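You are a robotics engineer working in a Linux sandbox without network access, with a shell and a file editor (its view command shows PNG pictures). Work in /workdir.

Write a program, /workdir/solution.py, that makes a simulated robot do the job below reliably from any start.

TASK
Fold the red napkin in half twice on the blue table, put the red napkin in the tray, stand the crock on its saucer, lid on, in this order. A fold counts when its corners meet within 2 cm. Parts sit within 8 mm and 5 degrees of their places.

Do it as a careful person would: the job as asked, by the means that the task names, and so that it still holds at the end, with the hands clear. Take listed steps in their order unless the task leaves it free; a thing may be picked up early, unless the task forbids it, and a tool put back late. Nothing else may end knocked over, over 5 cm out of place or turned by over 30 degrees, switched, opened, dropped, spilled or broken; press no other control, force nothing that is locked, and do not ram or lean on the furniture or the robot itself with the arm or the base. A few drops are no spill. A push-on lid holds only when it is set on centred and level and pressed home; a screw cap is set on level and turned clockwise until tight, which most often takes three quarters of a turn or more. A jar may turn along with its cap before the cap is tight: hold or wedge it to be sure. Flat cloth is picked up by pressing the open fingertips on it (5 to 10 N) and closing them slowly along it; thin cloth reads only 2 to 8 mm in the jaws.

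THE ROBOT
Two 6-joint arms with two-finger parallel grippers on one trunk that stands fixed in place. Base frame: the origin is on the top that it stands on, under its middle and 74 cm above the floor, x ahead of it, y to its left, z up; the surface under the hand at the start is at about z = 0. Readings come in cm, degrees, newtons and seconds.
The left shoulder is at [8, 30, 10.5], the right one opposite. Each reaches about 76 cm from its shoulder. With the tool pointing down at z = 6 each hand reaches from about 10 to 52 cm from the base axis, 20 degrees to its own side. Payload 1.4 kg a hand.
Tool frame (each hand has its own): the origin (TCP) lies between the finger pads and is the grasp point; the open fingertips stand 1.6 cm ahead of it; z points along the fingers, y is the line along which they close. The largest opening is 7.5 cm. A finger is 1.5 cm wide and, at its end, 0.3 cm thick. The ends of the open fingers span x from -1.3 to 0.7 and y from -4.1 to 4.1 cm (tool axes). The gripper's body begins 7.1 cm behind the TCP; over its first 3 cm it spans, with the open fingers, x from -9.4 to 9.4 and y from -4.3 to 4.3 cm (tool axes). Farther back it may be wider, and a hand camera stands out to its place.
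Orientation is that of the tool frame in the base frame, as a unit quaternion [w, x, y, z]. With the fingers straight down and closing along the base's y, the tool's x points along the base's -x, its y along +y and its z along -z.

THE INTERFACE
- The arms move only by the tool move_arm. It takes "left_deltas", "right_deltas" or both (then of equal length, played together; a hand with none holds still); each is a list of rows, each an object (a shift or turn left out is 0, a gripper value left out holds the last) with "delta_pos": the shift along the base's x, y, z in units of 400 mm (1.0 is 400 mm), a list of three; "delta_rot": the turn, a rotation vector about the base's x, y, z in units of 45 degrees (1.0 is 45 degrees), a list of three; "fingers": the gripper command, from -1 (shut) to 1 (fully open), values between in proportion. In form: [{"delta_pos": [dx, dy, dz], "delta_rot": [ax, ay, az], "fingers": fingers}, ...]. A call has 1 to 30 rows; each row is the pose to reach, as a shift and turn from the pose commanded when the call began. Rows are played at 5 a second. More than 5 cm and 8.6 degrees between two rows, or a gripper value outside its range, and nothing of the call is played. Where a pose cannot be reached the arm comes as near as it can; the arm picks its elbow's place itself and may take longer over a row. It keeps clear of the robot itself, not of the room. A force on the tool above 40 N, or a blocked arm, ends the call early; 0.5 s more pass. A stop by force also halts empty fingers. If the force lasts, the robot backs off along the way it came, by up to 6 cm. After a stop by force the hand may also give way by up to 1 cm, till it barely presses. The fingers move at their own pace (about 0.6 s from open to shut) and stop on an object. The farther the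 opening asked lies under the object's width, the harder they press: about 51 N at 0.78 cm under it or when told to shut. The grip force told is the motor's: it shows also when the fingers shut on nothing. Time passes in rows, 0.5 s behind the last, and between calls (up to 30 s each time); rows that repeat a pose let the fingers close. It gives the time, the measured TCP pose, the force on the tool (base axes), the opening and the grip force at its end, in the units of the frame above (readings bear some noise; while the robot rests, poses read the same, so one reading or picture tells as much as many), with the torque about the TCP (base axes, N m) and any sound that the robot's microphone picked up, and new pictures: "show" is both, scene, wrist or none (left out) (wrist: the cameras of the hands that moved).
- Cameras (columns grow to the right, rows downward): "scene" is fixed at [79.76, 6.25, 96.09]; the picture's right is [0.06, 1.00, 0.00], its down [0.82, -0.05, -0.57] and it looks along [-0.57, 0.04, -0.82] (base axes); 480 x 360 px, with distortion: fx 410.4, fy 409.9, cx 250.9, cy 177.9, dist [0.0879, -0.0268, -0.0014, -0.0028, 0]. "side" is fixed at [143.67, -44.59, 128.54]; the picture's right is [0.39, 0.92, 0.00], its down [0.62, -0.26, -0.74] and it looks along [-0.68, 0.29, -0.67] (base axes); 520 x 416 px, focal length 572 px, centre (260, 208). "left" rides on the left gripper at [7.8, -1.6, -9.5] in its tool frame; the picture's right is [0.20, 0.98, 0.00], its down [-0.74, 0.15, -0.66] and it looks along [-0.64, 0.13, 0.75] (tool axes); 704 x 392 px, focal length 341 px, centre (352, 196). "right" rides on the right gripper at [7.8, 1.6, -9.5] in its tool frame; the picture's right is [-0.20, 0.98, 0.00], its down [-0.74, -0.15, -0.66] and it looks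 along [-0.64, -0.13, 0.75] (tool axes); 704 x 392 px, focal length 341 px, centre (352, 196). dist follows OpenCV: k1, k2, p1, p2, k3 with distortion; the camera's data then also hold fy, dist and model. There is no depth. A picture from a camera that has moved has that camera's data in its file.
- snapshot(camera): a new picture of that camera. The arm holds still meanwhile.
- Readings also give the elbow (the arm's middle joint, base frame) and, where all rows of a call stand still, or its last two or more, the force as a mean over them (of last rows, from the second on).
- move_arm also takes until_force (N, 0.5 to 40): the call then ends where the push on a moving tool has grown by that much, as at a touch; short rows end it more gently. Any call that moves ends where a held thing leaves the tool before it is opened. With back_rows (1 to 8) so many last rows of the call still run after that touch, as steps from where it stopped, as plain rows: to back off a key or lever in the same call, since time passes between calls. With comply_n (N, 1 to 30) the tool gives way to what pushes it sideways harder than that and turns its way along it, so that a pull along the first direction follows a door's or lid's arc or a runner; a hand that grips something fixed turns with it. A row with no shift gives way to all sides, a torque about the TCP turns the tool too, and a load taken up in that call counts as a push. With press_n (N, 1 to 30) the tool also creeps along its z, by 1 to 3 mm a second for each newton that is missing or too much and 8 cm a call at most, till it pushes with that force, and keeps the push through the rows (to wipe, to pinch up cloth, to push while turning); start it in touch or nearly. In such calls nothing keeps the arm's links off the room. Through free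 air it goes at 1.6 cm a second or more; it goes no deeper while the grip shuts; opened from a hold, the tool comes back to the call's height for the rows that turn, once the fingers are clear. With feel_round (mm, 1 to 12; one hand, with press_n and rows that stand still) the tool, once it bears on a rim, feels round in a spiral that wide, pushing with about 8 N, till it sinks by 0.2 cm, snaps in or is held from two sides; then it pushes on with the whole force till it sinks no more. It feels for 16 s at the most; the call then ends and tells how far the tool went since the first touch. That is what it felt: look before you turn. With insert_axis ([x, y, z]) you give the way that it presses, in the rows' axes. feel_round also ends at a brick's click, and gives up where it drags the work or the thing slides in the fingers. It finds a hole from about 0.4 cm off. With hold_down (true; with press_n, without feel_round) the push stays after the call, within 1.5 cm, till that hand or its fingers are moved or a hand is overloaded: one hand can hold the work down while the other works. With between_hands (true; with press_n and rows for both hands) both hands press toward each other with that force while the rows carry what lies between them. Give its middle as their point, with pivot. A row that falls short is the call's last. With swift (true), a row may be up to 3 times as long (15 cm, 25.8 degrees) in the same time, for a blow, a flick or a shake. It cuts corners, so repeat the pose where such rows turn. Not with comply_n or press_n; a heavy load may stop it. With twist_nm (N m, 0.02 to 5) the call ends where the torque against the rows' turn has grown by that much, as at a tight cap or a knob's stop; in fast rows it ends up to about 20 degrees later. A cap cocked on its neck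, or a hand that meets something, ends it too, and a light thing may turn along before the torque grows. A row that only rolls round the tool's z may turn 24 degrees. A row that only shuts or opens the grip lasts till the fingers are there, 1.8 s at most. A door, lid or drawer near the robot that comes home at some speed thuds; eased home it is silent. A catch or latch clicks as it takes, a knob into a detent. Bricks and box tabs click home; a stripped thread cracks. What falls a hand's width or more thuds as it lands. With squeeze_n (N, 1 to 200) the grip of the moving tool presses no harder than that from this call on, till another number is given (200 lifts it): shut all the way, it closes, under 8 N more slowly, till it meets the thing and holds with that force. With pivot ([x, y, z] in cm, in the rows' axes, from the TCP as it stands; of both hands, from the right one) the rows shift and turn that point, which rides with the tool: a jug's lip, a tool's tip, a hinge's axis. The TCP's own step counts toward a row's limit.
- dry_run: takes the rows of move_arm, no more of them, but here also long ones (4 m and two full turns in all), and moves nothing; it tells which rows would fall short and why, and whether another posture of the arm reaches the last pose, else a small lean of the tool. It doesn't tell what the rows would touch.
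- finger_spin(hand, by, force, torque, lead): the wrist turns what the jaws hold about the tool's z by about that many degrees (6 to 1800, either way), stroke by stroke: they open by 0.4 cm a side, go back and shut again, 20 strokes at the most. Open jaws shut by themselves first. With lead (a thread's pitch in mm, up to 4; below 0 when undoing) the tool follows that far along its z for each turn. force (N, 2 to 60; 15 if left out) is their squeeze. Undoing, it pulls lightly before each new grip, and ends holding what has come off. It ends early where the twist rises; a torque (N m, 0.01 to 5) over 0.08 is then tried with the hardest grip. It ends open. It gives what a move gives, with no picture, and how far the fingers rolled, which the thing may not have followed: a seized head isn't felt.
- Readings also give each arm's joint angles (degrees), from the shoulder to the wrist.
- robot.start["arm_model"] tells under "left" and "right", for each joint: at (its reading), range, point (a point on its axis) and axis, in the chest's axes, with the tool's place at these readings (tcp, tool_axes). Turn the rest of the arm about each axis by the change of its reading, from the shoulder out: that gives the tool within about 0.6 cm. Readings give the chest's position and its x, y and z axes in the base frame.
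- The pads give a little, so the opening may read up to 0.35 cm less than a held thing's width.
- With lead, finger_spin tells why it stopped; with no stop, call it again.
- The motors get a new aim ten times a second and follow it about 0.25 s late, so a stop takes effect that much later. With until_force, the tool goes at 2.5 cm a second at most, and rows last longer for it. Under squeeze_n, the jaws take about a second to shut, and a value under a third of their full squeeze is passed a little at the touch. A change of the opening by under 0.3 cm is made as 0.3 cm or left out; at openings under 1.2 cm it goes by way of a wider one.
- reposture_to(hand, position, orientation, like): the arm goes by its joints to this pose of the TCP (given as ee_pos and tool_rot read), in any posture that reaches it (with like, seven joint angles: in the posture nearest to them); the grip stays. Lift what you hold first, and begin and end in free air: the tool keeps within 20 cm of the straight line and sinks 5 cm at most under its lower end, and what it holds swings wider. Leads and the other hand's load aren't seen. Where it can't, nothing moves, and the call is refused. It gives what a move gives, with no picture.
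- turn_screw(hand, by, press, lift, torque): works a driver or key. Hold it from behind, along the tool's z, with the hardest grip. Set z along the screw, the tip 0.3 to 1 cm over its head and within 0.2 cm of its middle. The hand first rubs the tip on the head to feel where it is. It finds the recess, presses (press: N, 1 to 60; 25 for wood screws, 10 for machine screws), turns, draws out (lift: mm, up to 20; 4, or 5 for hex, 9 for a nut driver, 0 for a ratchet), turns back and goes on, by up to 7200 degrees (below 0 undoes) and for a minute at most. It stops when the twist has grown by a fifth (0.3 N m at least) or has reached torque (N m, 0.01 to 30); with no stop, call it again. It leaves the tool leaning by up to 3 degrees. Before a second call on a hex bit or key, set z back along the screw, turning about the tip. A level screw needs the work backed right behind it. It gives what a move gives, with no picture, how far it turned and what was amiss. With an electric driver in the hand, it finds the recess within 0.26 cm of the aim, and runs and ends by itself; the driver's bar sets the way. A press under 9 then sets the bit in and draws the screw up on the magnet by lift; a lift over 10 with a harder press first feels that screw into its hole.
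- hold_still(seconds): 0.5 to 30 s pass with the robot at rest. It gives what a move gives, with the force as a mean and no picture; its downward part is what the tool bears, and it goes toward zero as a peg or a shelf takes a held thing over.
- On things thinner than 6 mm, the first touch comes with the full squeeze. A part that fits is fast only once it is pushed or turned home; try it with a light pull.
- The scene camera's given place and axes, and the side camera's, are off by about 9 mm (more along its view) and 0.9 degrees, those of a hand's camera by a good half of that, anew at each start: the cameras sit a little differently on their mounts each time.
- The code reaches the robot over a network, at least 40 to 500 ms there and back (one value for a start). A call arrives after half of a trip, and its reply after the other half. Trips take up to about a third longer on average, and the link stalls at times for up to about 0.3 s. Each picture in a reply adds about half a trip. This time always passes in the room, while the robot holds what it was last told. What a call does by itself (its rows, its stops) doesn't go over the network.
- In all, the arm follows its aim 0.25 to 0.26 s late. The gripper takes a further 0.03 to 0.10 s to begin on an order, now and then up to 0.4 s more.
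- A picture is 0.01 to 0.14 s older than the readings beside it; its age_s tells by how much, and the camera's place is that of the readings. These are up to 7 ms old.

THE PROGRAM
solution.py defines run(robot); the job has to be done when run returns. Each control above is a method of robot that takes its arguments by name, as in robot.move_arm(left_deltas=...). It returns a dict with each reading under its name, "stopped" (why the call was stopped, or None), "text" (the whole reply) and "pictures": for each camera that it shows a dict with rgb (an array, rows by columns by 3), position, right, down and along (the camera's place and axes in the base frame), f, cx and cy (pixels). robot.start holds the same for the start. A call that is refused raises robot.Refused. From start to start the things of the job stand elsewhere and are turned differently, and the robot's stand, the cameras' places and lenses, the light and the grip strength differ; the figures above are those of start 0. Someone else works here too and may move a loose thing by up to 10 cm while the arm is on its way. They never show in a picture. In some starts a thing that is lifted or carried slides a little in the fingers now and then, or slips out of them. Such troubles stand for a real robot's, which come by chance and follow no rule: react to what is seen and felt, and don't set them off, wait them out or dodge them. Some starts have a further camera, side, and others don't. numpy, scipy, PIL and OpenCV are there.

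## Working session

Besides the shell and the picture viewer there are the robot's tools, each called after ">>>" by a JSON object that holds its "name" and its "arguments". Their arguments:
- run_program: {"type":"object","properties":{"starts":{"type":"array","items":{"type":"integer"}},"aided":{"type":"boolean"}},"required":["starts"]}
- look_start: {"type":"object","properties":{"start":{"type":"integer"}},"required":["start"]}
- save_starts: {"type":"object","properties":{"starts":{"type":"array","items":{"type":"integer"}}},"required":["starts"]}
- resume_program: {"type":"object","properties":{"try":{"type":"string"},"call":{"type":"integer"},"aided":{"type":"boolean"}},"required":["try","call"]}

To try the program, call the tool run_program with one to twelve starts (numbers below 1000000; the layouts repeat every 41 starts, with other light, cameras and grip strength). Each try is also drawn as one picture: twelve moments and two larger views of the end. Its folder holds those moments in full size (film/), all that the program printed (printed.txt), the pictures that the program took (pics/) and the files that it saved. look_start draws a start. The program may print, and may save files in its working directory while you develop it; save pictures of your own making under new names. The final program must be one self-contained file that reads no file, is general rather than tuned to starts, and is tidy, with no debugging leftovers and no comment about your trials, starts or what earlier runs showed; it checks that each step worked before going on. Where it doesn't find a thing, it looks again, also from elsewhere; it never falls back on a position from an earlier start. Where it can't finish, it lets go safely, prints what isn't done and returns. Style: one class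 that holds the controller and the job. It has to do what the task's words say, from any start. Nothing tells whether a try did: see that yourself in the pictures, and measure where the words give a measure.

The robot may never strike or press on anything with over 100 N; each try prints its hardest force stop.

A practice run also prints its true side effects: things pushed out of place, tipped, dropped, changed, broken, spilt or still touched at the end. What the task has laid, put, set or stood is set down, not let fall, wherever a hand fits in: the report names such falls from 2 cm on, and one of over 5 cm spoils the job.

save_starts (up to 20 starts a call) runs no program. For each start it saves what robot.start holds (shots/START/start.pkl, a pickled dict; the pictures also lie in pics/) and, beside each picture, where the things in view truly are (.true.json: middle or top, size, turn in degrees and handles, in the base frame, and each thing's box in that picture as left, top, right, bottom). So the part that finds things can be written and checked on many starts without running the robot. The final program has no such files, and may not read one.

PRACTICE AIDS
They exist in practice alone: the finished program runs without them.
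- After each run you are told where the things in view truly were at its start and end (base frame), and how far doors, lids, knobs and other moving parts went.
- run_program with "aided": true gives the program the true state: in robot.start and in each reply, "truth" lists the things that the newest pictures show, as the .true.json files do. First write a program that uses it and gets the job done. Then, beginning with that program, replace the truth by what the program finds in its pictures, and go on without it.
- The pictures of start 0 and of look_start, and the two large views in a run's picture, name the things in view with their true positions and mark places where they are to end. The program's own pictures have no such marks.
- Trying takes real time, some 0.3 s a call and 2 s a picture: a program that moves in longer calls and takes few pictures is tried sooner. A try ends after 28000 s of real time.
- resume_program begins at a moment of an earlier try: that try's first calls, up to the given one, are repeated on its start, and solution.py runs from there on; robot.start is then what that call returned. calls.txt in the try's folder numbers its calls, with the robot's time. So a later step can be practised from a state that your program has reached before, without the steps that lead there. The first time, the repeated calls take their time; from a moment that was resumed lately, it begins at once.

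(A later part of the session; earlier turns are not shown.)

```bash
cd /workdir; cat dev/dev_tail.py dev/xh.py dev/x6.py; cat tmp/maps.py tmp/rep.py
```

```text
import pickle, time, traceback
np.set_printoptions(precision=2, suppress=True, linewidth=200)
NAMES = {"saucer": "saucer", "lid": "crock lid", "crock": "soup crock", "tray": "tray", "napkin": "red napkin"}


class Spy:
    """Passes calls on to the robot and notes what comes back."""
    def __init__(self, robot, job):
        self._r, self._j, self.start, self.Refused = robot, job, robot.start, robot.Refused

    def __getattr__(self, name):
        def call(**kw):
            r = getattr(self._r, name)(**kw)
            self._j.note(name, kw, r)
            return r
        return call


class Dev(Job):
    def __init__(self, robot):
        self.truth, self.calls, self.shots, self.t0 = {}, 0, 0, time.time()
        self.logf = open("log.txt", "w")
        self.trace = open("trace.pkl", "wb")
        super().__init__(Spy(robot, self))
        self.calls = -1
        self.note("start", {}, robot.start)

    def note(self, name, kw, r):
        self.calls += 1
        for t in r.get("truth") or []:
            self.truth[t["name"]] = t
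        if name not in ("snapshot", "start"):
            extra = [l for l in r["text"].split("\n") if not l.startswith(("left_", "right_", "time", "chest", "left joints", "right joints"))]
            if extra:
                self.log("   !", name, extra)
            if "left_ee_pos" in r:
                pickle.dump(("move", self.calls, {h: self.aimed(h) for h in HANDS}, {k: v for k, v in r.items() if k not in ("pictures", "text")}), self.trace)

    def log(self, *a):
        print(f"[{self.calls} {self.state['time']:.0f}s]", *a, file=self.logf, flush=True)

    def view(self, name, picture):
        v = super().view(name, picture)
        pickle.dump(("view", self.calls, name, {k: x for k, x in picture.items() if k != "rgb"}, {k: x for k, x in self.state.items() if k not in ("pictures", "text")},
                     {k: x.copy() for k, x in self.errors.items()}, {k: None if x is None else np.array(x) for k, x in self.places.items()}, dict(self.truth)), self.trace)
        self.trace.flush()
        v["call"] = self.calls
        return v

    def say(self, h, tag=""):
        p, R = self.pose(h)
        self.log(tag, h, p, "lag", self.reading(h)[0] - self.aim[h][0], "F", self.state.get(h + "_mean force", self.state[h + "_force"]), "w", self.width(h))

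    def nap(self):
        t = self.truth.get("red napkin")
        if t:
            self.log("   nap", t["own_corners"], t["lies_open"], t["top_z"])
            return np.array(t["own_corners"])

    def report_places(self):
        self.log("errors", self.errors["left"], self.errors["right"])
        if self.truth:
            self.log("place err", *[f"{n} {self.places[n][:2] - self.truth[NAMES[n]]['centre'][:2]}" for n in STUFF], "yaw", self.places["tray"][2])


def run(robot):
    job = Dev(robot)
    try:
        experiment(job)
    except Exception:
        job.log(traceback.format_exc())
        print("EXC")
    job.log("real", round(time.time() - job.t0))

def picture(j, shape, tag, marks=()):
    im = np.dstack([shape.mask * 200 + 30, np.clip(shape.cloth * 20, 0, 255), np.clip(shape.bare * 20, 0, 255)]).astype(np.uint8)
    im = cv2.resize(im, None, fx=1.5, fy=1.5)
    px = lambda p: tuple(int(x) for x in ((np.array(p[:2]) - shape.xy[0, 0]) / CELL * 1.5)[::-1])
    t = j.truth.get("red napkin")
    for c in t["own_corners"] if t else []:
        cv2.circle(im, px(c), 4, (255, 255, 0), 1)
    for m in marks:
        cv2.drawMarker(im, px(m), (255, 255, 255), cv2.MARKER_CROSS, 9)
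    im = im[::-1, ::-1].copy()
    cv2.putText(im, f"{j.calls} {tag}", (4, 16), 0, 0.6, (255, 255, 255))
    cv2.imwrite(f"map_{j.calls:03d}.png", im[..., ::-1])


def offs(j, h):
    C = np.array(j.truth["red napkin"]["own_corners"])
    d = np.linalg.norm(C - j.tip(h), axis=1)
    return f"{h} w {j.width(h)} corner {d.argmin()} at {d.min():.1f}"



def disc(c, r):
    return outline("saucer", c) * [r / 7, r / 7, 0] + vec(*c[:2], 0) * (1 - r / 7)


def experiment(j):
    j.survey(); j.report_places(); j.plan_zone()
    N, F = j.near, j.far
    k = int(abs(j.truth["red napkin"]["centre"][0]) * 10) % 3
    inset, opening = [(1.0, 4), (1.5, 4), (0.6, 4.5)][k]
    j.log("zone", j.middle, heading(j.axes[:, 0]), N, "pinch", inset, opening)
    lies = lambda: j.truth["red napkin"]["lies_open"]

    def take(h, shape, point, tag, inset=inset):
        picture(j, shape, tag, [point])
        for attempt in range(2):
            s = j.take(h, shape, point, inset + attempt, opening + 1.5 * attempt)
            j.log("TAKE", tag, attempt, point, s, offs(j, h))
            if s is not None:
                return s
        raise Unfinished("pinch")

    def lay2(span):
        turns = {h: j.radial(h, j.at(-5, 14, 0, h)) for h in HANDS}
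        here = {h: j.tip(h) for h in HANDS}
        pair = lambda u, z, s: {F: j.at(u, 14 if s < 28 else s / 2, z, F), N: j.at(u, (14 if s < 28 else s / 2) - s, z, F)}
        ways = [{h: vec(*(0.95 * here[h] + 0.05 * here[OTHER[h]])[:2], 16) for h in HANDS}, pair(4, 33, span - 2)]
        j.carry({h: [w[h] for w in ways] for h in HANDS}, turns)
        span = j.stretch((ways[1][F] + ways[1][N]) / 2, turns, span + 2) + 0.3
        j.log("span", span, offs(j, F), offs(j, N)); j.nap(); j.look("scene")
        deep = 29 if span < 34 else 25
        far = -14 + deep + 9
        while np.linalg.norm(pair(far, 0, span)[F][:2] - BASE[F]) > 66: far -= 1
        j.carry({h: [pair(far, deep + 3, span)[h]] for h in HANDS}, turns, rest=3); j.nap()
        ways = [pair(far - 3, deep - 1, span), pair(-13, 1.5 if span < 32 else 3.5, span)]
        j.carry({h: [w[h] for w in ways] for h in HANDS}, turns, step=3.0); j.nap()
        return span

    j.swing({F: REST[F]})
    shape = j.map_napkin([N], disc(j.places["napkin"], 10))
    c = shape.cells(); c = c[j.clearance(c) > 3]
    take(N, shape, c[np.linalg.norm(c - shape.cells().mean(0), axis=1).argmax()], "heap", 2.0)
    top, end = j.at(2, 24, 40, F), j.at(-4, -20, 9, F)
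    here = j.tip(N)
    j.carry({N: [vec(*(0.7 * here + 0.3 * j.middle)[:2], 25), j.at(2, 10, 45, F), top]}, {N: j.radial(N, top)}, rest=3); j.nap()
    j.carry({N: [end]}, {N: tool(heading(top - end) * 0.6 + heading(end[:2] - BASE[N]) * 0.4, 25)}); j.nap()
    way = unit((top - end)[:2])
    shape = j.map_napkin([F], disc(j.at(0, 5, 0, F), 9), lambda xy: (xy - end[:2]) @ way > 15)
    c = shape.cells()
    a = take(F, shape, c[(c @ way).argmax()], "tip")
    span = np.linalg.norm(a - end)
    for round_ in range(4):
        span = lay2(span)
        j.let_go([N])
        a, axis = j.tip(F)[:2], j.axes[:2, 1]
        shape = j.map_napkin([N], disc(j.at(6, 0, 0, F), 15), lambda xy: (xy - a) @ j.axes[:2, 0] > 12)
        j.log("area", shape.area(), lies())
        if lies() > 0.85:
            picture(j, shape, "flat")
            break
        c = shape.cells() - a
        c = c[np.linalg.norm(c, axis=1) < 30.5]
        p = take(N, shape, a + c[(c @ j.axes[:2, 0]).argmax()], f"side{round_}")
        span = np.linalg.norm(p[:2] - a)
    j.let_go([F]); j.nap()
    shape = j.map_napkin([F, N], disc(j.middle, 19)); box = shape.corners(); picture(j, shape, "end", box)
    j.log("END area", shape.area(), lies(), box.tolist())
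    if lies() < 0.9:
        return
    order = lambda box: {(h, u): box[np.argmax((box - box.mean(0)) @ (j.at(u, 1, 0, h) - j.middle)[:2])] for h in HANDS for u in (-1, 1)}
    K = order(box)
    grips = {}
    j.swing(dict(REST))
    for h in HANDS:
        inward = unit(box.mean(0) - K[h, -1])
        grips[h] = (K[h, -1] + inset * inward, j.stance(h, K[h, -1] + inset * inward, inward, opening))
        j.log("stance", h, grips[h][1][:, 1], grips[h][1][:, 2], inward)
    spots = j.pinch(grips, opening)
    j.log("TAKE fold", spots, offs(j, "left"), offs(j, "right")); j.nap()
    ways = {}
    for h in HANDS:
        goal = K[h, 1] + inset * unit(box.mean(0) - K[h, 1])
        ways[h] = [vec(*(spots[h][:2] + (goal - spots[h][:2]) * s), z) for s, z in ((0.15, 7), (0.4, 12), (0.65, 11), (0.9, 4.5), (1, 1.3))]
    j.carry(ways, {h: grips[h][1] for h in HANDS}, step=2.5)
    j.settle({h: (ways[h][-1] - 1.6 * j.pose(h)[1][:, 2], j.true(h, j.aimed(h))[1]) for h in HANDS}, tries=2)
    j.log("placed", [j.tip(h) for h in HANDS], [w[-1] for w in ways.values()]); j.nap(); j.look("left"); j.look("right")
    j.let_go(HANDS, 3.0); j.nap()
    shape = j.map_napkin([F, N], disc(j.at(7, 0, 0, F), 16)); box = shape.corners(); picture(j, shape, "fold1", box)
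    j.log("FOLD1", shape.area(), box.tolist()); j.nap()
    j.swing({F: REST[F]})
    K = order(box)
    a, b = (0.6 * K[h, 1] + 0.4 * K[h, -1] for h in HANDS)
    way = unit(b - a)
    R = j.stance(N, a + inset * way, way, opening + 1, keen=3)
    spot = j.pinch({N: (a + inset * way, R)}, opening + 1)[N]
    j.log("TAKE fold2", spot, R[:, 1], R[:, 2], j.width(N)); j.nap()
    goal = b - inset * way
    path = [vec(*(spot[:2] + (goal - spot[:2]) * s), z) for s, z in ((0.15, 7), (0.4, 12), (0.65, 11), (0.9, 5), (1, 1.8))]
    j.carry({N: path}, {N: R}, step=2.5)
    j.settle({N: (path[-1] - 1.6 * j.pose(N)[1][:, 2], j.true(N, j.aimed(N))[1])}, tries=2)
    j.log("placed", j.tip(N), path[-1]); j.nap(); j.look("scene")
    j.let_go([N], 3.0); j.nap()
    shape = j.map_napkin([N, F], disc((b + box.mean(0)) / 2, 11)); box = shape.corners(); picture(j, shape, "fold2", box)
    j.log("FOLD2", shape.area(), box.tolist()); j.nap()
import sys,glob,cv2,numpy as np
run=sys.argv[1]; rows=[]
S=int(sys.argv[2])
for s in sys.argv[3:]:
    ims=[cv2.resize(cv2.imread(f)[60:420,60:420],(S,S),interpolation=cv2.INTER_AREA) for f in sorted(glob.glob(f'/workdir/runs/{run}_start{s}/map_*.png'))]
    for i,f in zip(ims,sorted(glob.glob(f'/workdir/runs/{run}_start{s}/map_*.png'))): cv2.putText(i,s+':'+f[-7:-4],(3,12),0,.45,(255,255,255))
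    rows.append(ims)
n=max(len(r) for r in rows)
cv2.imwrite('/workdir/tmp/m.png',np.vstack([np.hstack(r+[np.zeros((S,S,3),np.uint8)]*(n-len(r))) for r in rows]))
import json,glob,pickle,sys,os
open('/workdir/tmp/all.py','w').write(''.join(open(_f).read() for _f in sorted(glob.glob('/workdir/dev/p[0-9]*.py')))); exec(compile(open('/workdir/tmp/all.py').read(),'/workdir/tmp/all.py','exec'))
np.set_printoptions(precision=2,suppress=True,linewidth=200)
NAMES = {"saucer": "saucer", "lid": "crock lid", "crock": "soup crock", "tray": "tray", "napkin": "red napkin"}
def things(s):
    T={}
    for f in glob.glob(f'/workdir/shots/{s}/pics/*.true.json') or glob.glob(f'/workdir/shots/{s%41}/pics/*.true.json'):
        for t in json.load(open(f))['things']: T[t['name']]=t
    return T
class FakeRobot:
    def __init__(s,start): s.start=start
def trace(run):
    out=[]
    with open(f'/workdir/runs/{run}/trace.pkl','rb') as f:
        while True:
            try: out.append(pickle.load(f))
            except Exception: return out
def replay(run,calls=None,fresh=False):
    """job, views as they were (or with zero errors when fresh)"""
    tr=[t for t in trace(run) if t[0]=='view']; j=Job(FakeRobot(tr[0][4])); V=[]
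    files={n:iter(sorted(glob.glob(f'/workdir/runs/{run}/pics/*_{n}.png'),key=lambda f:int(f.split('/')[-1].split('_')[0]))) for n in ('left','right','scene','side')}
    for _,call,name,pic,state,errors,places,truth in tr:
        f=next(files[name])
        if calls is not None and call not in calls: continue
        j.state=state
        if not fresh: j.errors=errors; j.places=places
        v=j.view(name,dict(pic,rgb=cv2.imread(f)[...,::-1].copy())); v['call']=call; v['truth']=truth; v['places']=places; V.append(v)
    return j,V
def montage(ims,cols,scale=1,out='/workdir/tmp/m.png'):
    ims=[cv2.resize(i,None,fx=scale,fy=scale,interpolation=cv2.INTER_AREA if scale<1 else cv2.INTER_CUBIC) for i in ims]
    H=max(i.shape[0] for i in ims);W=max(i.shape[1] for i in ims); M=np.zeros((-(-len(ims)//cols)*H,cols*W,3),np.uint8)
    for k,i in enumerate(ims): M[k//cols*H:k//cols*H+i.shape[0],k%cols*W:k%cols*W+i.shape[1]]=i if i.ndim==3 else i[...,None]
    cv2.imwrite(out,M[...,::-1])
```

>>> {"name": "run_program", "arguments": {"starts": [0,1,2,3,4,5,11,13,18,21,22,34], "aided": true}}

```text
start 0: the program ran to its end; ended at 223 s after 124 calls; force stops 1, the hardest at 40 N; side effects: tray napkin is still touched; picture: runs/011_start0/film.png
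truly, at the start (base frame, cm): red napkin middle [37.9, 9.1, 2.0], its own corners [[44.2, 6.7, 0.1], [40.2, 15.4, 0.1], [29.0, 13.9, 0.2], [40.5, 4.3, 2.8]], 18% lying open; blue table top [19.5, 10.0, 0.0], turned 90.0 degrees; tray tray top [38.0, 45.0, 0.6], turned 90.0 degrees; saucer middle [38.6, -16.1, 0.8], turned 8.0 degrees; soup crock middle [27.6, -35.5, 3.3], turned 54.0 degrees; crock lid middle [14.9, -9.9, 2.0], turned -35.0 degrees; tray middle [38.0, 45.0, 1.1], turned 90.0 degrees
truly, at the end (base frame, cm): red napkin middle [34.9, 23.8, 13.5], its own corners [[37.7, 20.8, 21.5], [38.0, 17.8, 1.0], [35.1, 23.9, 22.6], [37.7, 29.6, 2.3]], 11% lying open; blue table top [19.5, 10.0, 0.0], turned 90.0 degrees; tray tray top [38.0, 45.0, 0.6], turned 90.0 degrees; saucer middle [38.6, -16.1, 0.8], turned 8.0 degrees; soup crock middle [27.6, -35.5, 3.3], turned 54.0 degrees; crock lid middle [14.9, -9.9, 2.0], turned -35.0 degrees; tray middle [38.0, 45.0, 1.1], turned 90.0 degrees

start 1: the program ran to its end; ended at 222 s after 130 calls; force stops 2, the hardest at 40 N; side effects: tray napkin is still touched; picture: runs/011_start1/film.png
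truly, at the start (base frame, cm): red napkin middle [27.8, -27.8, 1.6], its own corners [[36.4, -27.3, 1.4], [28.4, -21.0, 0.1], [17.4, -26.3, 0.2], [25.6, -43.5, 0.1]], 28% lying open; blue table top [19.5, -30.0, 0.0], turned 90.0 degrees; tray tray top [38.0, 5.0, 0.6], turned 90.0 degrees; saucer middle [40.2, -73.2, 0.8], turned 6.0 degrees; soup crock middle [24.0, -77.4, 3.3], turned 18.0 degrees; crock lid middle [11.2, -50.1, 2.0], turned 45.0 degrees; tray middle [38.0, 5.0, 1.1], turned 90.0 degrees
truly, at the end (base frame, cm): red napkin middle [33.7, -55.8, 6.4], its own corners [[31.8, -50.7, 2.4], [41.7, -56.4, 14.7], [30.5, -50.9, 0.8], [31.8, -53.2, 2.1]], 22% lying open; blue table top [19.5, -30.0, 0.0], turned 90.0 degrees; tray tray top [38.0, 5.0, 0.6], turned 90.0 degrees; saucer middle [40.2, -73.2, 0.8], turned 6.0 degrees; soup crock middle [24.0, -77.4, 3.3], turned 18.0 degrees; crock lid middle [11.2, -50.1, 2.0], turned 45.0 degrees; tray middle [38.0, 5.0, 1.1], turned 90.0 degrees

start 2: the program ran to its end; ended at 244 s after 133 calls; force stops 0; side effects: tray napkin is still touched; picture: runs/011_start2/film.png
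truly, at the start (base frame, cm): red napkin middle [26.7, 14.2, 2.0], its own corners [[33.9, 12.5, 1.0], [28.5, 19.7, 0.1], [17.6, 17.6, 0.1], [30.0, 8.6, 0.7]], 18% lying open; blue table top [14.5, 10.0, 0.0], turned 90.0 degrees; tray tray top [33.0, 45.0, 0.6], turned 90.0 degrees; saucer middle [38.4, -15.5, 0.8], turned 77.0 degrees; soup crock middle [30.6, -33.6, 3.3], turned 150.0 degrees; crock lid middle [13.8, -12.3, 2.0], turned -91.0 degrees; tray middle [33.0, 45.0, 1.1], turned 90.0 degrees
truly, at the end (base frame, cm): red napkin middle [29.1, 9.7, 1.6], its own corners [[33.0, 10.3, 1.3], [22.0, -3.2, 2.8], [35.5, 21.3, 0.1], [41.6, 16.8, 0.1]], 23% lying open; blue table top [14.5, 10.0, 0.0], turned 90.0 degrees; tray tray top [33.0, 45.0, 0.6], turned 90.0 degrees; saucer middle [38.4, -15.5, 0.8], turned 77.0 degrees; soup crock middle [30.6, -33.6, 3.3], turned 150.0 degrees; crock lid middle [13.8, -12.3, 2.0], turned -91.0 degrees; tray middle [33.0, 45.0, 1.1], turned 90.0 degrees
EXC

start 3: the program ran to its end; ended at 232 s after 131 calls; force stops 0; side effects: tray napkin is still touched; picture: runs/011_start3/film.png
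truly, at the start (base frame, cm): red napkin middle [27.0, 7.0, 2.0], its own corners [[31.6, 2.1, 0.3], [31.0, 10.8, 0.1], [20.2, 15.2, 0.1], [25.7, 4.0, 5.0]], 19% lying open; blue table top [14.5, 5.0, 0.0], turned 90.0 degrees; tray tray top [33.0, 40.0, 0.6], turned 90.0 degrees; saucer middle [41.0, -21.2, 0.8], turned -86.0 degrees; soup crock middle [23.4, -40.0, 3.3], turned 66.0 degrees; crock lid middle [20.0, -14.6, 2.0], turned 133.0 degrees; tray middle [33.0, 40.0, 1.1], turned 90.0 degrees
truly, at the end (base frame, cm): red napkin middle [28.8, 9.4, 3.0], its own corners [[28.8, 23.3, 1.5], [36.6, 17.6, 13.6], [40.2, -0.4, 0.1], [22.5, -4.4, 1.5]], 43% lying open; blue table top [14.5, 5.0, 0.0], turned 90.0 degrees; tray tray top [33.0, 40.0, 0.6], turned 90.0 degrees; saucer middle [41.0, -21.2, 0.8], turned -86.0 degrees; soup crock middle [23.4, -40.0, 3.3], turned 66.0 degrees; crock lid middle [20.0, -14.6, 2.0], turned 133.0 degrees; tray middle [33.0, 40.0, 1.1], turned 90.0 degrees

start 4: the program ran to its end; ended at 145 s after 86 calls; force stops 0; side effects: none; picture: runs/011_start4/film.png
truly, at the start (base frame, cm): red napkin middle [28.7, 11.8, 2.1], its own corners [[35.8, 9.0, 0.5], [31.6, 18.2, 0.1], [19.4, 18.0, 0.1], [31.0, 5.0, 1.7]], 19% lying open; blue table top [14.5, 5.0, 0.0], turned 90.0 degrees; tray tray top [33.0, 40.0, 0.6], turned 90.0 degrees; saucer middle [37.5, -37.0, 0.8], turned 54.0 degrees; soup crock middle [18.7, -35.1, 3.3], turned 71.0 degrees; crock lid middle [15.7, -12.4, 2.0], turned 68.0 degrees; tray middle [33.0, 40.0, 1.1], turned 90.0 degrees
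truly, at the end (base frame, cm): red napkin middle [34.4, 9.2, 0.2], its own corners [[19.7, 24.4, 0.7], [50.9, 23.5, 0.1], [48.2, -7.7, 0.1], [22.4, -3.6, 0.1]], 89% lying open; blue table top [14.5, 5.0, 0.0], turned 90.0 degrees; tray tray top [33.0, 40.0, 0.6], turned 90.0 degrees; saucer middle [37.5, -37.0, 0.8], turned 54.0 degrees; soup crock middle [18.7, -35.1, 3.3], turned 71.0 degrees; crock lid middle [15.7, -12.4, 2.0], turned 68.0 degrees; tray middle [33.0, 40.0, 1.1], turned 90.0 degrees

start 5: the program ran to its end; ended at 245 s after 127 calls; force stops 1, the hardest at 40 N; side effects: none; picture: runs/011_start5/film.png
truly, at the start (base frame, cm): red napkin middle [26.1, 16.1, 2.2], its own corners [[32.9, 12.7, 0.1], [28.5, 21.2, 0.1], [17.0, 20.6, 0.1], [26.4, 9.6, 0.5]], 19% lying open; blue table top [19.5, 15.0, 0.0], turned 90.0 degrees; tray tray top [38.0, 50.0, 0.6], turned 90.0 degrees; saucer middle [46.5, -22.5, 0.8], turned 110.0 degrees; soup crock middle [24.8, -24.3, 3.3], turned 168.0 degrees; crock lid middle [15.5, -9.5, 2.0], turned -3.0 degrees; tray middle [38.0, 50.0, 1.1], turned 90.0 degrees
truly, at the end (base frame, cm): red napkin middle [36.8, 2.3, 0.4], its own corners [[52.2, -4.5, 0.1], [21.9, -2.8, 0.8], [29.7, 8.4, 0.8], [42.2, 3.0, 0.5]], 45% lying open; blue table top [19.5, 15.0, 0.0], turned 90.0 degrees; tray tray top [38.0, 50.0, 0.6], turned 90.0 degrees; saucer middle [46.5, -22.5, 0.8], turned 110.0 degrees; soup crock middle [24.8, -24.3, 3.3], turned 168.0 degrees; crock lid middle [15.5, -9.5, 2.0], turned -3.0 degrees; tray middle [38.0, 50.0, 1.1], turned 90.0 degrees

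start 11: the program ran to its end; ended at 228 s after 132 calls; force stops 0; side effects: tray napkin is still touched; picture: runs/011_start11/film.png
truly, at the start (base frame, cm): red napkin middle [35.2, 2.9, 1.9], its own corners [[43.6, 0.9, 0.2], [38.9, 8.4, 0.1], [27.0, 9.9, 0.1], [36.2, -3.7, 0.1]], 19% lying open; blue table top [19.5, 0.0, 0.0], turned 90.0 degrees; tray tray top [38.0, 35.0, 0.6], turned 90.0 degrees; saucer middle [43.8, -29.4, 0.8], turned 123.0 degrees; soup crock middle [23.9, -35.6, 3.3], turned -11.0 degrees; crock lid middle [13.5, -5.7, 2.0], turned 173.0 degrees; tray middle [38.0, 35.0, 1.1], turned 90.0 degrees
truly, at the end (base frame, cm): red napkin middle [36.4, -5.4, 3.4], its own corners [[40.4, 7.7, 3.3], [36.3, -12.9, 0.1], [37.1, -6.9, 4.2], [37.1, -10.5, 1.6]], 24% lying open; blue table top [19.5, 0.0, 0.0], turned 90.0 degrees; tray tray top [38.0, 35.0, 0.6], turned 90.0 degrees; saucer middle [43.8, -29.4, 0.8], turned 123.0 degrees; soup crock middle [23.9, -35.6, 3.3], turned -11.0 degrees; crock lid middle [13.5, -5.7, 2.0], turned 173.0 degrees; tray middle [38.0, 35.0, 1.1], turned 90.0 degrees

start 13: the program ran to its end; ended at 216 s after 127 calls; force stops 0; side effects: tray napkin is still touched; picture: runs/011_start13/film.png
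truly, at the start (base frame, cm): red napkin middle [33.0, 18.3, 2.1], its own corners [[40.5, 15.8, 0.1], [35.8, 22.6, 0.1], [25.2, 24.5, 0.1], [34.9, 10.7, 0.1]], 19% lying open; blue table top [19.5, 15.0, 0.0], turned 90.0 degrees; tray tray top [38.0, 50.0, 0.6], turned 90.0 degrees; saucer middle [42.8, -11.9, 0.8], turned -134.0 degrees; soup crock middle [22.8, -19.0, 3.3], turned 174.0 degrees; crock lid middle [14.5, 5.0, 2.0], turned 46.0 degrees; tray middle [38.0, 50.0, 1.1], turned 90.0 degrees
truly, at the end (base frame, cm): red napkin middle [24.8, 14.2, 2.6], its own corners [[28.0, 17.6, 0.8], [30.2, -1.4, 1.3], [20.3, 19.5, 14.1], [20.5, 29.9, 1.2]], 25% lying open; blue table top [19.5, 15.0, 0.0], turned 90.0 degrees; tray tray top [38.0, 50.0, 0.6], turned 90.0 degrees; saucer middle [42.8, -11.9, 0.8], turned -134.0 degrees; soup crock middle [22.8, -19.0, 3.3], turned 174.0 degrees; crock lid middle [14.5, 5.0, 2.0], turned 46.0 degrees; tray middle [38.0, 50.0, 1.1], turned 90.0 degrees

start 18: the program ran to its end; ended at 225 s after 141 calls; force stops 0; side effects: tray napkin is still touched; picture: runs/011_start18/film.png
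truly, at the start (base frame, cm): red napkin middle [29.8, -18.9, 2.0], its own corners [[36.7, -19.0, 0.5], [29.6, -12.0, 0.1], [18.5, -20.2, 0.2], [33.0, -24.6, 0.1]], 18% lying open; blue table top [14.5, -25.0, 0.0], turned 90.0 degrees; tray tray top [33.0, 10.0, 0.6], turned 90.0 degrees; saucer middle [36.2, -41.7, 0.8], turned -166.0 degrees; soup crock middle [5.5, -66.3, 3.3], turned -54.0 degrees; crock lid middle [15.0, -49.9, 2.0], turned -106.0 degrees; tray middle [33.0, 10.0, 1.1], turned 90.0 degrees
truly, at the end (base frame, cm): red napkin middle [36.5, -32.7, 6.2], its own corners [[22.1, -28.6, 0.5], [33.7, -38.1, 10.1], [36.1, -42.7, 5.1], [39.9, -21.0, 0.2]], 29% lying open; blue table top [14.5, -25.0, 0.0], turned 90.0 degrees; tray tray top [33.0, 10.0, 0.6], turned 90.0 degrees; saucer middle [36.2, -41.7, 0.8], turned -166.0 degrees; soup crock middle [5.5, -66.3, 3.3], turned -54.0 degrees; crock lid middle [15.0, -49.9, 2.0], turned -106.0 degrees; tray middle [33.0, 10.0, 1.1], turned 90.0 degrees

start 21: the program ran to its end; ended at 202 s after 126 calls; force stops 0; side effects: tray napkin is still touched; picture: runs/011_start21/film.png
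truly, at the start (base frame, cm): red napkin middle [19.9, -4.8, 1.6], its own corners [[28.1, -6.6, 0.1], [23.7, 2.0, 0.1], [10.6, 1.2, 0.1], [14.1, -19.4, 0.1]], 29% lying open; blue table top [14.5, -5.0, 0.0], turned 90.0 degrees; tray tray top [33.0, 30.0, 0.6], turned 90.0 degrees; saucer middle [39.3, -32.7, 0.8], turned -8.0 degrees; soup crock middle [14.2, -44.3, 3.3], turned -106.0 degrees; crock lid middle [21.0, -21.2, 2.0], turned 97.0 degrees; tray middle [33.0, 30.0, 1.1], turned 90.0 degrees
truly, at the end (base frame, cm): red napkin middle [32.3, 5.9, 3.4], its own corners [[36.9, 14.4, 16.9], [31.8, 17.9, 1.3], [36.0, -0.1, 0.2], [38.1, 1.6, 0.1]], 33% lying open; blue table top [14.5, -5.0, 0.0], turned 90.0 degrees; tray tray top [33.0, 30.0, 0.6], turned 90.0 degrees; saucer middle [39.3, -32.7, 0.8], turned -8.0 degrees; soup crock middle [14.2, -44.3, 3.3], turned -106.0 degrees; crock lid middle [21.0, -21.2, 2.0], turned 97.0 degrees; tray middle [33.0, 30.0, 1.1], turned 90.0 degrees

start 22: the program ran to its end; ended at 206 s after 131 calls; force stops 0; side effects: tray napkin is still touched; picture: runs/011_start22/film.png
truly, at the start (base frame, cm): red napkin middle [23.5, 9.1, 2.2], its own corners [[31.4, 7.3, 0.2], [25.5, 14.6, 0.1], [14.1, 13.6, 0.1], [24.4, 2.9, 0.9]], 18% lying open; blue table top [14.5, 5.0, 0.0], turned 90.0 degrees; tray tray top [33.0, 40.0, 0.6], turned 90.0 degrees; saucer middle [41.3, -17.7, 0.8], turned -14.0 degrees; soup crock middle [36.2, -35.7, 3.3], turned -10.0 degrees; crock lid middle [12.6, -13.8, 2.0], turned -51.0 degrees; tray middle [33.0, 40.0, 1.1], turned 90.0 degrees
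truly, at the end (base frame, cm): red napkin middle [24.1, 8.4, 2.8], its own corners [[26.5, 15.4, 0.1], [20.2, -7.1, 1.4], [21.2, 21.4, 0.2], [29.4, 16.3, 12.7]], 28% lying open; blue table top [14.5, 5.0, 0.0], turned 90.0 degrees; tray tray top [33.0, 40.0, 0.6], turned 90.0 degrees; saucer middle [41.3, -17.7, 0.8], turned -14.0 degrees; soup crock middle [36.2, -35.7, 3.3], turned -10.0 degrees; crock lid middle [12.6, -13.8, 2.0], turned -51.0 degrees; tray middle [33.0, 40.0, 1.1], turned 90.0 degrees

start 34: the program ran to its end; ended at 94 s after 57 calls; force stops 0; side effects: tray napkin is still touched; picture: runs/011_start34/film.png
truly, at the start (base frame, cm): red napkin middle [37.4, -6.8, 1.9], its own corners [[44.9, -10.2, 0.3], [40.8, -2.5, 0.1], [28.9, -1.3, 0.1], [25.9, -12.2, 0.1]], 23% lying open; blue table top [19.5, -10.0, 0.0], turned 90.0 degrees; tray tray top [38.0, 25.0, 0.6], turned 90.0 degrees; saucer middle [37.1, -37.0, 0.8], turned -109.0 degrees; soup crock middle [11.3, -47.2, 3.3], turned 111.0 degrees; crock lid middle [16.4, -19.1, 2.0], turned 173.0 degrees; tray middle [38.0, 25.0, 1.1], turned 90.0 degrees
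truly, at the end (base frame, cm): red napkin middle [25.3, -4.6, 1.2], its own corners [[29.4, -2.9, 0.1], [24.0, -17.1, 0.1], [28.5, -1.1, 0.1], [27.0, 11.4, 3.0]], 27% lying open; blue table top [19.5, -10.0, 0.0], turned 90.0 degrees; tray tray top [38.0, 25.0, 0.6], turned 90.0 degrees; saucer middle [37.1, -37.0, 0.8], turned -109.0 degrees; soup crock middle [11.3, -47.2, 3.3], turned 111.0 degrees; crock lid middle [16.4, -19.1, 2.0], turned 173.0 degrees; tray middle [38.0, 25.0, 1.1], turned 90.0 degrees
EXC
```

```bash
cd /workdir; for s in 0 1 2 3 4 5; do echo "=== $s"; grep -E "zone|TAKE|span|area|END|FOLD|placed|!|Error|Unfinished" runs/011_start$s/log.txt | cut -c1-170; done; rm -f tmp/m.png; python3 tmp/maps.py 011 240 0 1 2 3 4 5
```

```text
=== 0
[21 29s] zone [38. 10.  0.] 0.0 left pinch 1.5 4
[31 45s] TAKE heap 0 [35.   -0.25] [34.88  2.06  0.32] left w 0.15 corner 3 at 5.9
[42 77s] TAKE tip 0 [43.5  -2.75] [43.51 -0.94  0.26] right w 0.23 corner 1 at 1.2
[45 82s] span 38.35607539221651 right w 0.23 corner 1 at 1.1 left w 0.15 corner 3 at 0.8
[53 94s] area 336.75 0.36
[57 101s]    ! move_arm ['stops so far: 1, the hardest at 40 N', 'stopped in row 1 (left hand): the force on the tool passed its limit at 40 N (the readings are from afte
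[58 102s]    ! move_arm ['stops so far: 1, the hardest at 40 N']
[59 104s]    ! move_arm ['stops so far: 1, the hardest at 40 N']
[59 105s] TAKE side0 0 [30.5  19.25] [29.06 19.54  0.18] left w 0.2 corner 0 at 6.1
[60 105s]    ! move_arm ['stops so far: 1, the hardest at 40 N']
[61 110s]    ! move_arm ['stops so far: 1, the hardest at 40 N']
[62 111s]    ! move_arm ['stops so far: 1, the hardest at 40 N']
[62 112s] span 31.05816391683885 right w 0.25 corner 1 at 1.1 left w 0.2 corner 3 at 8.6
[64 112s]    ! move_arm ['stops so far: 1, the hardest at 40 N']
[65 116s]    ! move_arm ['stops so far: 1, the hardest at 40 N']
[66 119s]    ! move_arm ['stops so far: 1, the hardest at 40 N']
[67 121s]    ! move_arm ['stops so far: 1, the hardest at 40 N']
[68 122s]    ! move_arm ['stops so far: 1, the hardest at 40 N']
[70 124s] area 363.625 0.37
[71 124s]    ! move_arm ['stops so far: 1, the hardest at 40 N']
[72 129s]    ! move_arm ['stops so far: 1, the hardest at 40 N']
[73 131s]    ! move_arm ['stops so far: 1, the hardest at 40 N']
[74 132s]    ! move_arm ['stops so far: 1, the hardest at 40 N']
[75 133s]    ! move_arm ['stops so far: 1, the hardest at 40 N']
[76 140s]    ! move_arm ['stops so far: 1, the hardest at 40 N']
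[76 141s] TAKE side1 0 [42.75 12.25] [41.29 12.53  0.04] left w 0.15 corner 0 at 1.4
[77 141s]    ! move_arm ['stops so far: 1, the hardest at 40 N']
[78 145s]    ! move_arm ['stops so far: 1, the hardest at 40 N']
[79 146s]    ! move_arm ['stops so far: 1, the hardest at 40 N']
[79 148s] span 26.28902687760009 right w 0.25 corner 1 at 1.1 left w 0.15 corner 0 at 1.9
[81 148s]    ! move_arm ['stops so far: 1, the hardest at 40 N']
[82 150s]    ! move_arm ['stops so far: 1, the hardest at 40 N']
[83 154s]    ! move_arm ['stops so far: 1, the hardest at 40 N']
[84 156s]    ! move_arm ['stops so far: 1, the hardest at 40 N']
[85 157s]    ! move_arm ['stops so far: 1, the hardest at 40 N']
[87 159s] area 729.5 0.73
[88 159s]    ! move_arm ['stops so far: 1, the hardest at 40 N']
[89 164s]    ! move_arm ['stops so far: 1, the hardest at 40 N']
[90 166s]    ! move_arm ['stops so far: 1, the hardest at 40 N']
[91 167s]    ! move_arm ['stops so far: 1, the hardest at 40 N']
[92 168s]    ! move_arm ['stops so far: 1, the hardest at 40 N']
[93 170s]    ! move_arm ['stops so far: 1, the hardest at 40 N']
[93 171s] TAKE side2 0 [50.75 14.25] [49.6 14.4 -0. ] left w 0.17 corner 3 at 4.2
[94 171s]    ! move_arm ['stops so far: 1, the hardest at 40 N']
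[95 176s]    ! move_arm ['stops so far: 1, the hardest at 40 N']
[96 177s]    ! move_arm ['stops so far: 1, the hardest at 40 N']
[97 178s]    ! move_arm ['stops so far: 1, the hardest at 40 N']
[97 180s] span 38.001343342701496 right w 0.25 corner 1 at 1.2 left w 0.17 corner 3 at 4.2
[99 180s]    ! move_arm ['stops so far: 1, the hardest at 40 N']
[100 182s]    ! move_arm ['stops so far: 1, the hardest at 40 N']
[101 186s]    ! move_arm ['stops so far: 1, the hardest at 40 N']
[102 187s]    ! move_arm ['stops so far: 1, the hardest at 40 N']
[103 188s]    ! move_arm ['stops so far: 1, the hardest at 40 N']
[105 191s] area 302.125 0.3
[106 191s]    ! move_arm ['stops so far: 1, the hardest at 40 N']
[107 196s]    ! move_arm ['stops so far: 1, the hardest at 40 N']
[108 197s]    ! move_arm ['stops so far: 1, the hardest at 40 N']
[109 198s]    ! move_arm ['stops so far: 1, the hardest at 40 N']
[110 199s]    ! move_arm ['stops so far: 1, the hardest at 40 N']
[111 205s]    ! move_arm ['stops so far: 1, the hardest at 40 N', 'stopped in row 2 (left hand): the held thing left the tool; the commanded pose is now the measured one'
[111 207s] TAKE side3 0 [37.75 11.25] None left w 0.0 corner 2 at 2.3
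[112 207s]    ! move_arm ['stops so far: 1, the hardest at 40 N']
[113 208s]    ! move_arm ['stops so far: 1, the hardest at 40 N']
[114 210s]    ! move_arm ['stops so far: 1, the hardest at 40 N']
[115 211s]    ! move_arm ['stops so far: 1, the hardest at 40 N']
[116 212s]    ! move_arm ['stops so far: 1, the hardest at 40 N']
[117 215s]    ! move_arm ['stops so far: 1, the hardest at 40 N']
[117 216s] TAKE side3 1 [37.75 11.25] [35.46 10.64  0.24] left w 0.3 corner 2 at 0.4
[118 216s]    ! move_arm ['stops so far: 1, the hardest at 40 N']
[119 217s]    ! move_arm ['stops so far: 1, the hardest at 40 N']
[120 218s]    ! move_arm ['stops so far: 1, the hardest at 40 N']
[123 220s]    ! move_arm ['stops so far: 1, the hardest at 40 N']
[124 223s] END area 64.5625 0.11 [[33.68983991280827, 17.369600698253056], [40.303399205197955, 10.784338765293658], [45.534319626470385, 7.625772713858151], [35.67657436
=== 1
[21 26s] zone [ 36.  -26.5   0. ] 0.0 right pinch 0.6 4.5
[33 54s] TAKE heap 0 [ 28.75 -17.75] [ 29.29 -19.82   0.33] right w 0.29 corner 1 at 2.4
[46 83s] TAKE tip 0 [ 29. -23.] [ 29.53 -25.41   1.67] left w 0.2 corner 3 at 1.0
[51 90s]    ! move_arm ['stopped in row 2 (left hand): the held thing left the tool; the commanded pose is now the measured one']
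[51 91s] span 37.407321870062255 left w 0.0 corner 1 at 35.5 right w 0.29 corner 1 at 5.0
[61 106s] area 293.5 0.33
[65 110s]    ! move_arm ['stops so far: 1, the hardest at 40 N', 'stopped in row 1 (right hand): the force on the tool passed its limit at 40 N (the readings are from aft
[66 111s]    ! move_arm ['stops so far: 1, the hardest at 40 N']
[67 113s]    ! move_arm ['stops so far: 1, the hardest at 40 N']
[67 114s] TAKE side0 0 [ 41.5  -32.75] [ 41.24 -33.42   0.05] right w 0.16 corner 3 at 5.5
[68 114s]    ! move_arm ['stops so far: 1, the hardest at 40 N']
[69 117s]    ! move_arm ['stops so far: 1, the hardest at 40 N']
[69 118s] span 32.17655297094596 left w 0.0 corner 3 at 31.0 right w 0.16 corner 3 at 4.8
[71 118s]    ! move_arm ['stops so far: 1, the hardest at 40 N']
[72 121s]    ! move_arm ['stops so far: 1, the hardest at 40 N']
[73 124s]    ! move_arm ['stops so far: 1, the hardest at 40 N']
[74 126s]    ! move_arm ['stops so far: 1, the hardest at 40 N']
[75 126s]    ! move_arm ['stops so far: 1, the hardest at 40 N']
[78 128s]    ! move_arm ['stops so far: 1, the hardest at 40 N']
[79 132s] area 527.9375 0.54
[80 132s]    ! move_arm ['stops so far: 1, the hardest at 40 N']
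[81 135s]    ! move_arm ['stops so far: 1, the hardest at 40 N']
[82 136s]    ! move_arm ['stops so far: 1, the hardest at 40 N']
[83 137s]    ! move_arm ['stops so far: 1, the hardest at 40 N']
[84 138s]    ! move_arm ['stops so far: 1, the hardest at 40 N']
[85 145s]    ! move_arm ['stops so far: 1, the hardest at 40 N']
[85 146s] TAKE side1 0 [ 47.75 -30.  ] [ 48.06 -30.84  -0.02] right w 0.2 corner 1 at 5.5
[86 146s]    ! move_arm ['stops so far: 1, the hardest at 40 N']
[87 149s]    ! move_arm ['stops so far: 1, the hardest at 40 N']
[87 150s] span 32.64443895432217 left w 0.0 corner 1 at 30.4 right w 0.2 corner 1 at 4.5
[89 150s]    ! move_arm ['stops so far: 1, the hardest at 40 N']
[90 153s]    ! move_arm ['stops so far: 1, the hardest at 40 N']
[91 156s]    ! move_arm ['stops so far: 1, the hardest at 40 N']
[92 157s]    ! move_arm ['stops so far: 1, the hardest at 40 N']
[93 159s]    ! move_arm ['stops so far: 1, the hardest at 40 N']
[96 160s]    ! move_arm ['stops so far: 1, the hardest at 40 N']
[97 164s] area 385.6875 0.39
[98 164s]    ! move_arm ['stops so far: 1, the hardest at 40 N']
[99 166s]    ! move_arm ['stops so far: 1, the hardest at 40 N']
[100 168s]    ! move_arm ['stops so far: 1, the hardest at 40 N']
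[101 169s]    ! move_arm ['stops so far: 2, the hardest at 40 N', 'stopped in row 1 (right hand): the force on the tool passed its limit at 40 N (the readings are from af
[102 170s]    ! move_arm ['stops so far: 2, the hardest at 40 N']
[103 176s]    ! move_arm ['stops so far: 2, the hardest at 40 N']
[103 178s] TAKE side2 0 [ 42.5 -35. ] [ 42.48 -35.65   0.02] right w 0.16 corner 3 at 6.6
[104 178s]    ! move_arm ['stops so far: 2, the hardest at 40 N']
[105 180s]    ! move_arm ['stops so far: 2, the hardest at 40 N']
[105 182s] span 32.25464481849505 left w 0.0 corner 2 at 30.0 right w 0.16 corner 2 at 6.0
[107 182s]    ! move_arm ['stops so far: 2, the hardest at 40 N']
[108 184s]    ! move_arm ['stops so far: 2, the hardest at 40 N']
[109 188s]    ! move_arm ['stops so far: 2, the hardest at 40 N']
[110 189s]    ! move_arm ['stops so far: 2, the hardest at 40 N']
[111 190s]    ! move_arm ['stops so far: 2, the hardest at 40 N']
[113 192s] area 303.0625 0.29
[114 192s]    ! move_arm ['stops so far: 2, the hardest at 40 N']
[115 195s]    ! move_arm ['stops so far: 2, the hardest at 40 N']
[116 196s]    ! move_arm ['stops so far: 2, the hardest at 40 N']
[117 197s]    ! move_arm ['stops so far: 2, the hardest at 40 N']
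[118 198s]    ! move_arm ['stops so far: 2, the hardest at 40 N']
[119 204s]    ! move_arm ['stops so far: 2, the hardest at 40 N']
[119 206s] TAKE side3 0 [ 44.75 -33.75] [ 44.53 -34.33   0.06] right w 0.23 corner 1 at 4.6
[120 206s]    ! move_arm ['stops so far: 2, the hardest at 40 N']
[121 207s]    ! move_arm ['stops so far: 2, the hardest at 40 N']
[122 208s]    ! move_arm ['left hand out of reach, approached as far as the arm can: row 8 (row 8: joint 4 at its end (1 is at the shoulder); short by 4.8 cm and 9.0 degr
[125 211s]    ! move_arm ['stops so far: 2, the hardest at 40 N']
[127 214s]    ! move_arm ['stops so far: 2, the hardest at 40 N']
[129 218s]    ! move_arm ['stops so far: 2, the hardest at 40 N']
[130 222s] END area 140.1875 0.22 [[21.569559170611335, -45.79360847636075], [19.553855926827485, -45.06795701458421], [45.39181035887889, -39.3165051000349], [19.3297446
=== 2
[21 30s] zone [34.  10.5  0. ] 0.0 left pinch 1.0 4
[33 51s] TAKE heap 0 [23.75  4.75] [24.23  6.36  0.37] left w 0.19 corner 3 at 6.0
[46 81s] TAKE tip 0 [37.5  1. ] [37.11  2.47  0.21] right w 0.19 corner 1 at 0.7
[50 88s] span 38.21898014325472 right w 0.19 corner 1 at 1.1 left w 0.17 corner 3 at 6.1
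[58 99s] area 540.1875 0.68
[64 112s]    ! move_arm ['stopped in row 2 (left hand): the held thing left the tool; the commanded pose is now the measured one']
[64 114s] TAKE side0 0 [41.25 11.5 ] None left w 0.0 corner 2 at 3.1
[70 123s] TAKE side0 1 [41.25 11.5 ] [39.19 11.65  0.09] left w 0.19 corner 2 at 1.6
[73 130s] span 27.59474423545959 right w 0.19 corner 1 at 1.1 left w 0.19 corner 2 at 1.3
[81 142s] area 782.5625 0.82
[87 159s] TAKE side1 0 [47.25 10.5 ] [46.21 10.62  0.06] left w 0.21 corner 0 at 13.2
[91 167s] span 33.91851439407126 right w 0.19 corner 1 at 1.0 left w 0.27 corner 3 at 14.4
[99 180s] area 371.6875 0.45
[105 196s] TAKE side2 0 [35.   3.5] [34.07  3.72  0.42] left w 0.19 corner 2 at 0.5
[110 207s] span 28.771486811939493 right w 0.19 corner 1 at 1.1 left w 0.15 corner 2 at 0.8
[122 228s] area 208.4375 0.19
[128 236s] TAKE side3 0 [45.25 16.25] None left w 0.0 corner 3 at 3.7
[133 244s] TAKE side3 1 [45.25 16.25] None left w 0.0 corner 3 at 3.3
    raise Unfinished("pinch")
<run_path>.Unfinished: pinch
=== 3
[21 30s] zone [34.5  9.5  0. ] 0.0 left pinch 1.0 4
[33 56s] TAKE heap 0 [36.   11.25] [33.88 10.84  0.55] left w 0.29 corner 1 at 2.9
[44 83s] TAKE tip 0 [30.25  7.5 ] [30.01  8.88  0.34] right w 0.19 corner 3 at 0.9
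[47 89s] span 26.487750263370636 right w 0.19 corner 3 at 0.8 left w 0.26 corner 1 at 4.7
[55 101s] area 404.1875 0.37
[61 113s] TAKE side0 0 [38.75 12.  ] [37.7  12.11 -0.06] left w 0.12 corner 2 at 0.3
[65 121s] span 27.946996188058435 right w 0.19 corner 3 at 0.8 left w 0.12 corner 2 at 0.6
[73 134s] area 641.0625 0.64
[79 146s] TAKE side1 0 [45.5  13.25] [44.62 13.33 -0.05] left w 0.17 corner 1 at 5.7
[84 155s] span 40.46904235605538 right w 0.19 corner 3 at 0.7 left w 0.14 corner 1 at 5.3
[92 166s] area 386.1875 0.34
[98 178s] TAKE side2 0 [32.75  5.75] None left w 0.0 corner 0 at 3.7
[104 186s] TAKE side2 1 [32.75  5.75] [30.76  6.28  0.11] left w 0.17 corner 0 at 1.7
[108 194s] span 26.28740045361828 right w 0.19 corner 3 at 0.7 left w 0.19 corner 0 at 1.3
[116 207s] area 596.5 0.57
[122 219s] TAKE side3 0 [44.75 16.5 ] [43.89 16.68 -0.06] left w 0.19 corner 1 at 1.0
[131 231s] END area 419.1875 0.43 [[19.325030691247548, -3.143250906677666], [40.721105281540666, -4.331920439977532], [36.8222710016497, 20.793895591474325], [22.3622387
=== 4
[21 25s] zone [35. 10.  0.] 0.0 left pinch 0.6 4.5
[33 49s] TAKE heap 0 [37.   17.75] [35.03 17.1   0.2 ] left w 0.24 corner 1 at 4.2
[46 77s] TAKE tip 0 [34.75  0.25] [34.72  1.07  0.54] right w 0.17 corner 3 at 0.6
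[50 83s] span 36.87309154251519 right w 0.17 corner 3 at 0.8 left w 0.24 corner 1 at 5.0
[58 93s] area 653.8125 0.6
[64 111s] TAKE side0 0 [39.25 13.5 ] [38.37 13.69  0.03] left w 0.19 corner 0 at 0.1
[67 118s] span 28.019895477990502 right w 0.17 corner 3 at 0.9 left w 0.31 corner 0 at 1.9
[77 133s] area 910.0625 0.88
[86 145s] END area 898.875 0.89 [[20.159413814516718, -5.48348896561323], [49.304703000848505, -7.384268061247356], [53.31641354395702, 23.727633605095374], [23.086809200
=== 5
[21 36s] zone [38.5 10.5  0. ] 0.0 left pinch 1.0 4
[35 64s] TAKE heap 0 [21.5   6.25] [22.58  8.36  0.14] left w 0.22 corner 3 at 4.9
[48 97s] TAKE tip 0 [35.75  0.75] [35.5   2.13  0.39] right w 0.19 corner 1 at 0.4
[52 105s] span 37.15602302567724 right w 0.19 corner 1 at 0.8 left w 0.22 corner 3 at 4.7
[60 117s] area 603.75 0.57
[66 130s] TAKE side0 0 [44. 11.] [43.05 11.1  -0.04] left w 0.16 corner 2 at 2.2
[69 138s] span 27.190087960053166 right w 0.19 corner 1 at 0.8 left w 0.16 corner 2 at 2.6
[77 151s] area 891.375 0.88
[84 165s] END area 967.1875 0.98 [[21.01964001226183, -5.262979909271059], [51.8528213899531, -7.055607900175038], [53.127661060308554, 24.809001928863047], [22.273523897
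[89 174s]    ! move_arm ['stops so far: 1, the hardest at 40 N', 'stopped in row 1 (left hand): the force on the tool passed its limit at 40 N (the readings are from afte
[90 176s]    ! move_arm ['stops so far: 1, the hardest at 40 N']
[91 178s]    ! move_arm ['stops so far: 1, the hardest at 40 N']
[91 180s] TAKE fold {'left': array([22.96, 24.69,  0.04]), 'right': array([21.77, -4.38,  0.46])} left w 0.0 corner 2 at 3.3 right w 0.0 corner 1 at 2.9
[92 180s]    ! move_arm ['stops so far: 1, the hardest at 40 N']
[93 184s]    ! move_arm ['stops so far: 1, the hardest at 40 N']
[94 185s]    ! move_arm ['stops so far: 1, the hardest at 40 N']
[94 186s] placed [array([52.31, 24.07,  1.17]), array([51.36, -6.33,  1.24])] [array([52.4 , 24.12,  1.3 ]), array([51.19, -6.31,  1.3 ])]
[97 186s]    ! move_arm ['stops so far: 1, the hardest at 40 N']
[98 190s]    ! move_arm ['stops so far: 1, the hardest at 40 N']
[99 191s]    ! move_arm ['stops so far: 1, the hardest at 40 N']
[102 193s]    ! move_arm ['stops so far: 1, the hardest at 40 N']
[104 198s]    ! move_arm ['stops so far: 1, the hardest at 40 N']
[106 202s]    ! move_arm ['stops so far: 1, the hardest at 40 N']
[107 207s] FOLD1 976.3125 [[20.19134323242287, -5.383257404278683], [51.84895936145366, -6.205534440236915], [53.003329250533, 24.96261279092184], [21.76493949257214, 25.
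[108 207s]    ! move_arm ['stops so far: 1, the hardest at 40 N']
[109 212s]    ! move_arm ['stops so far: 1, the hardest at 40 N']
[110 214s]    ! move_arm ['stops so far: 1, the hardest at 40 N']
[111 216s]    ! move_arm ['stops so far: 1, the hardest at 40 N']
[112 217s]    ! move_arm ['stops so far: 1, the hardest at 40 N']
[113 218s]    ! move_arm ['stops so far: 1, the hardest at 40 N']
[114 221s]    ! move_arm ['stops so far: 1, the hardest at 40 N']
[114 222s] TAKE fold2 [40.42 24.09 -0.12] [0.04 1.   0.  ] [ 0.  0. -1.] 0.19
[115 222s]    ! move_arm ['stops so far: 1, the hardest at 40 N']
[116 227s]    ! move_arm ['stops so far: 1, the hardest at 40 N']
[117 228s]    ! move_arm ['stops so far: 1, the hardest at 40 N']
[117 229s] placed [39.26 -4.95  2.05] [39.23 -4.88  1.8 ]
[119 229s]    ! move_arm ['stops so far: 1, the hardest at 40 N']
[120 231s]    ! move_arm ['stops so far: 1, the hardest at 40 N']
[121 233s]    ! move_arm ['stops so far: 1, the hardest at 40 N']
[124 235s]    ! move_arm ['stops so far: 1, the hardest at 40 N']
[126 240s]    ! move_arm ['stops so far: 1, the hardest at 40 N']
[127 244s] FOLD2 443.125 [[21.531183708977547, 10.04767631608534], [20.171544293533902, -9.914041418769884], [52.12045797094573, -4.105147319049978], [52.13918314979637, 
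```

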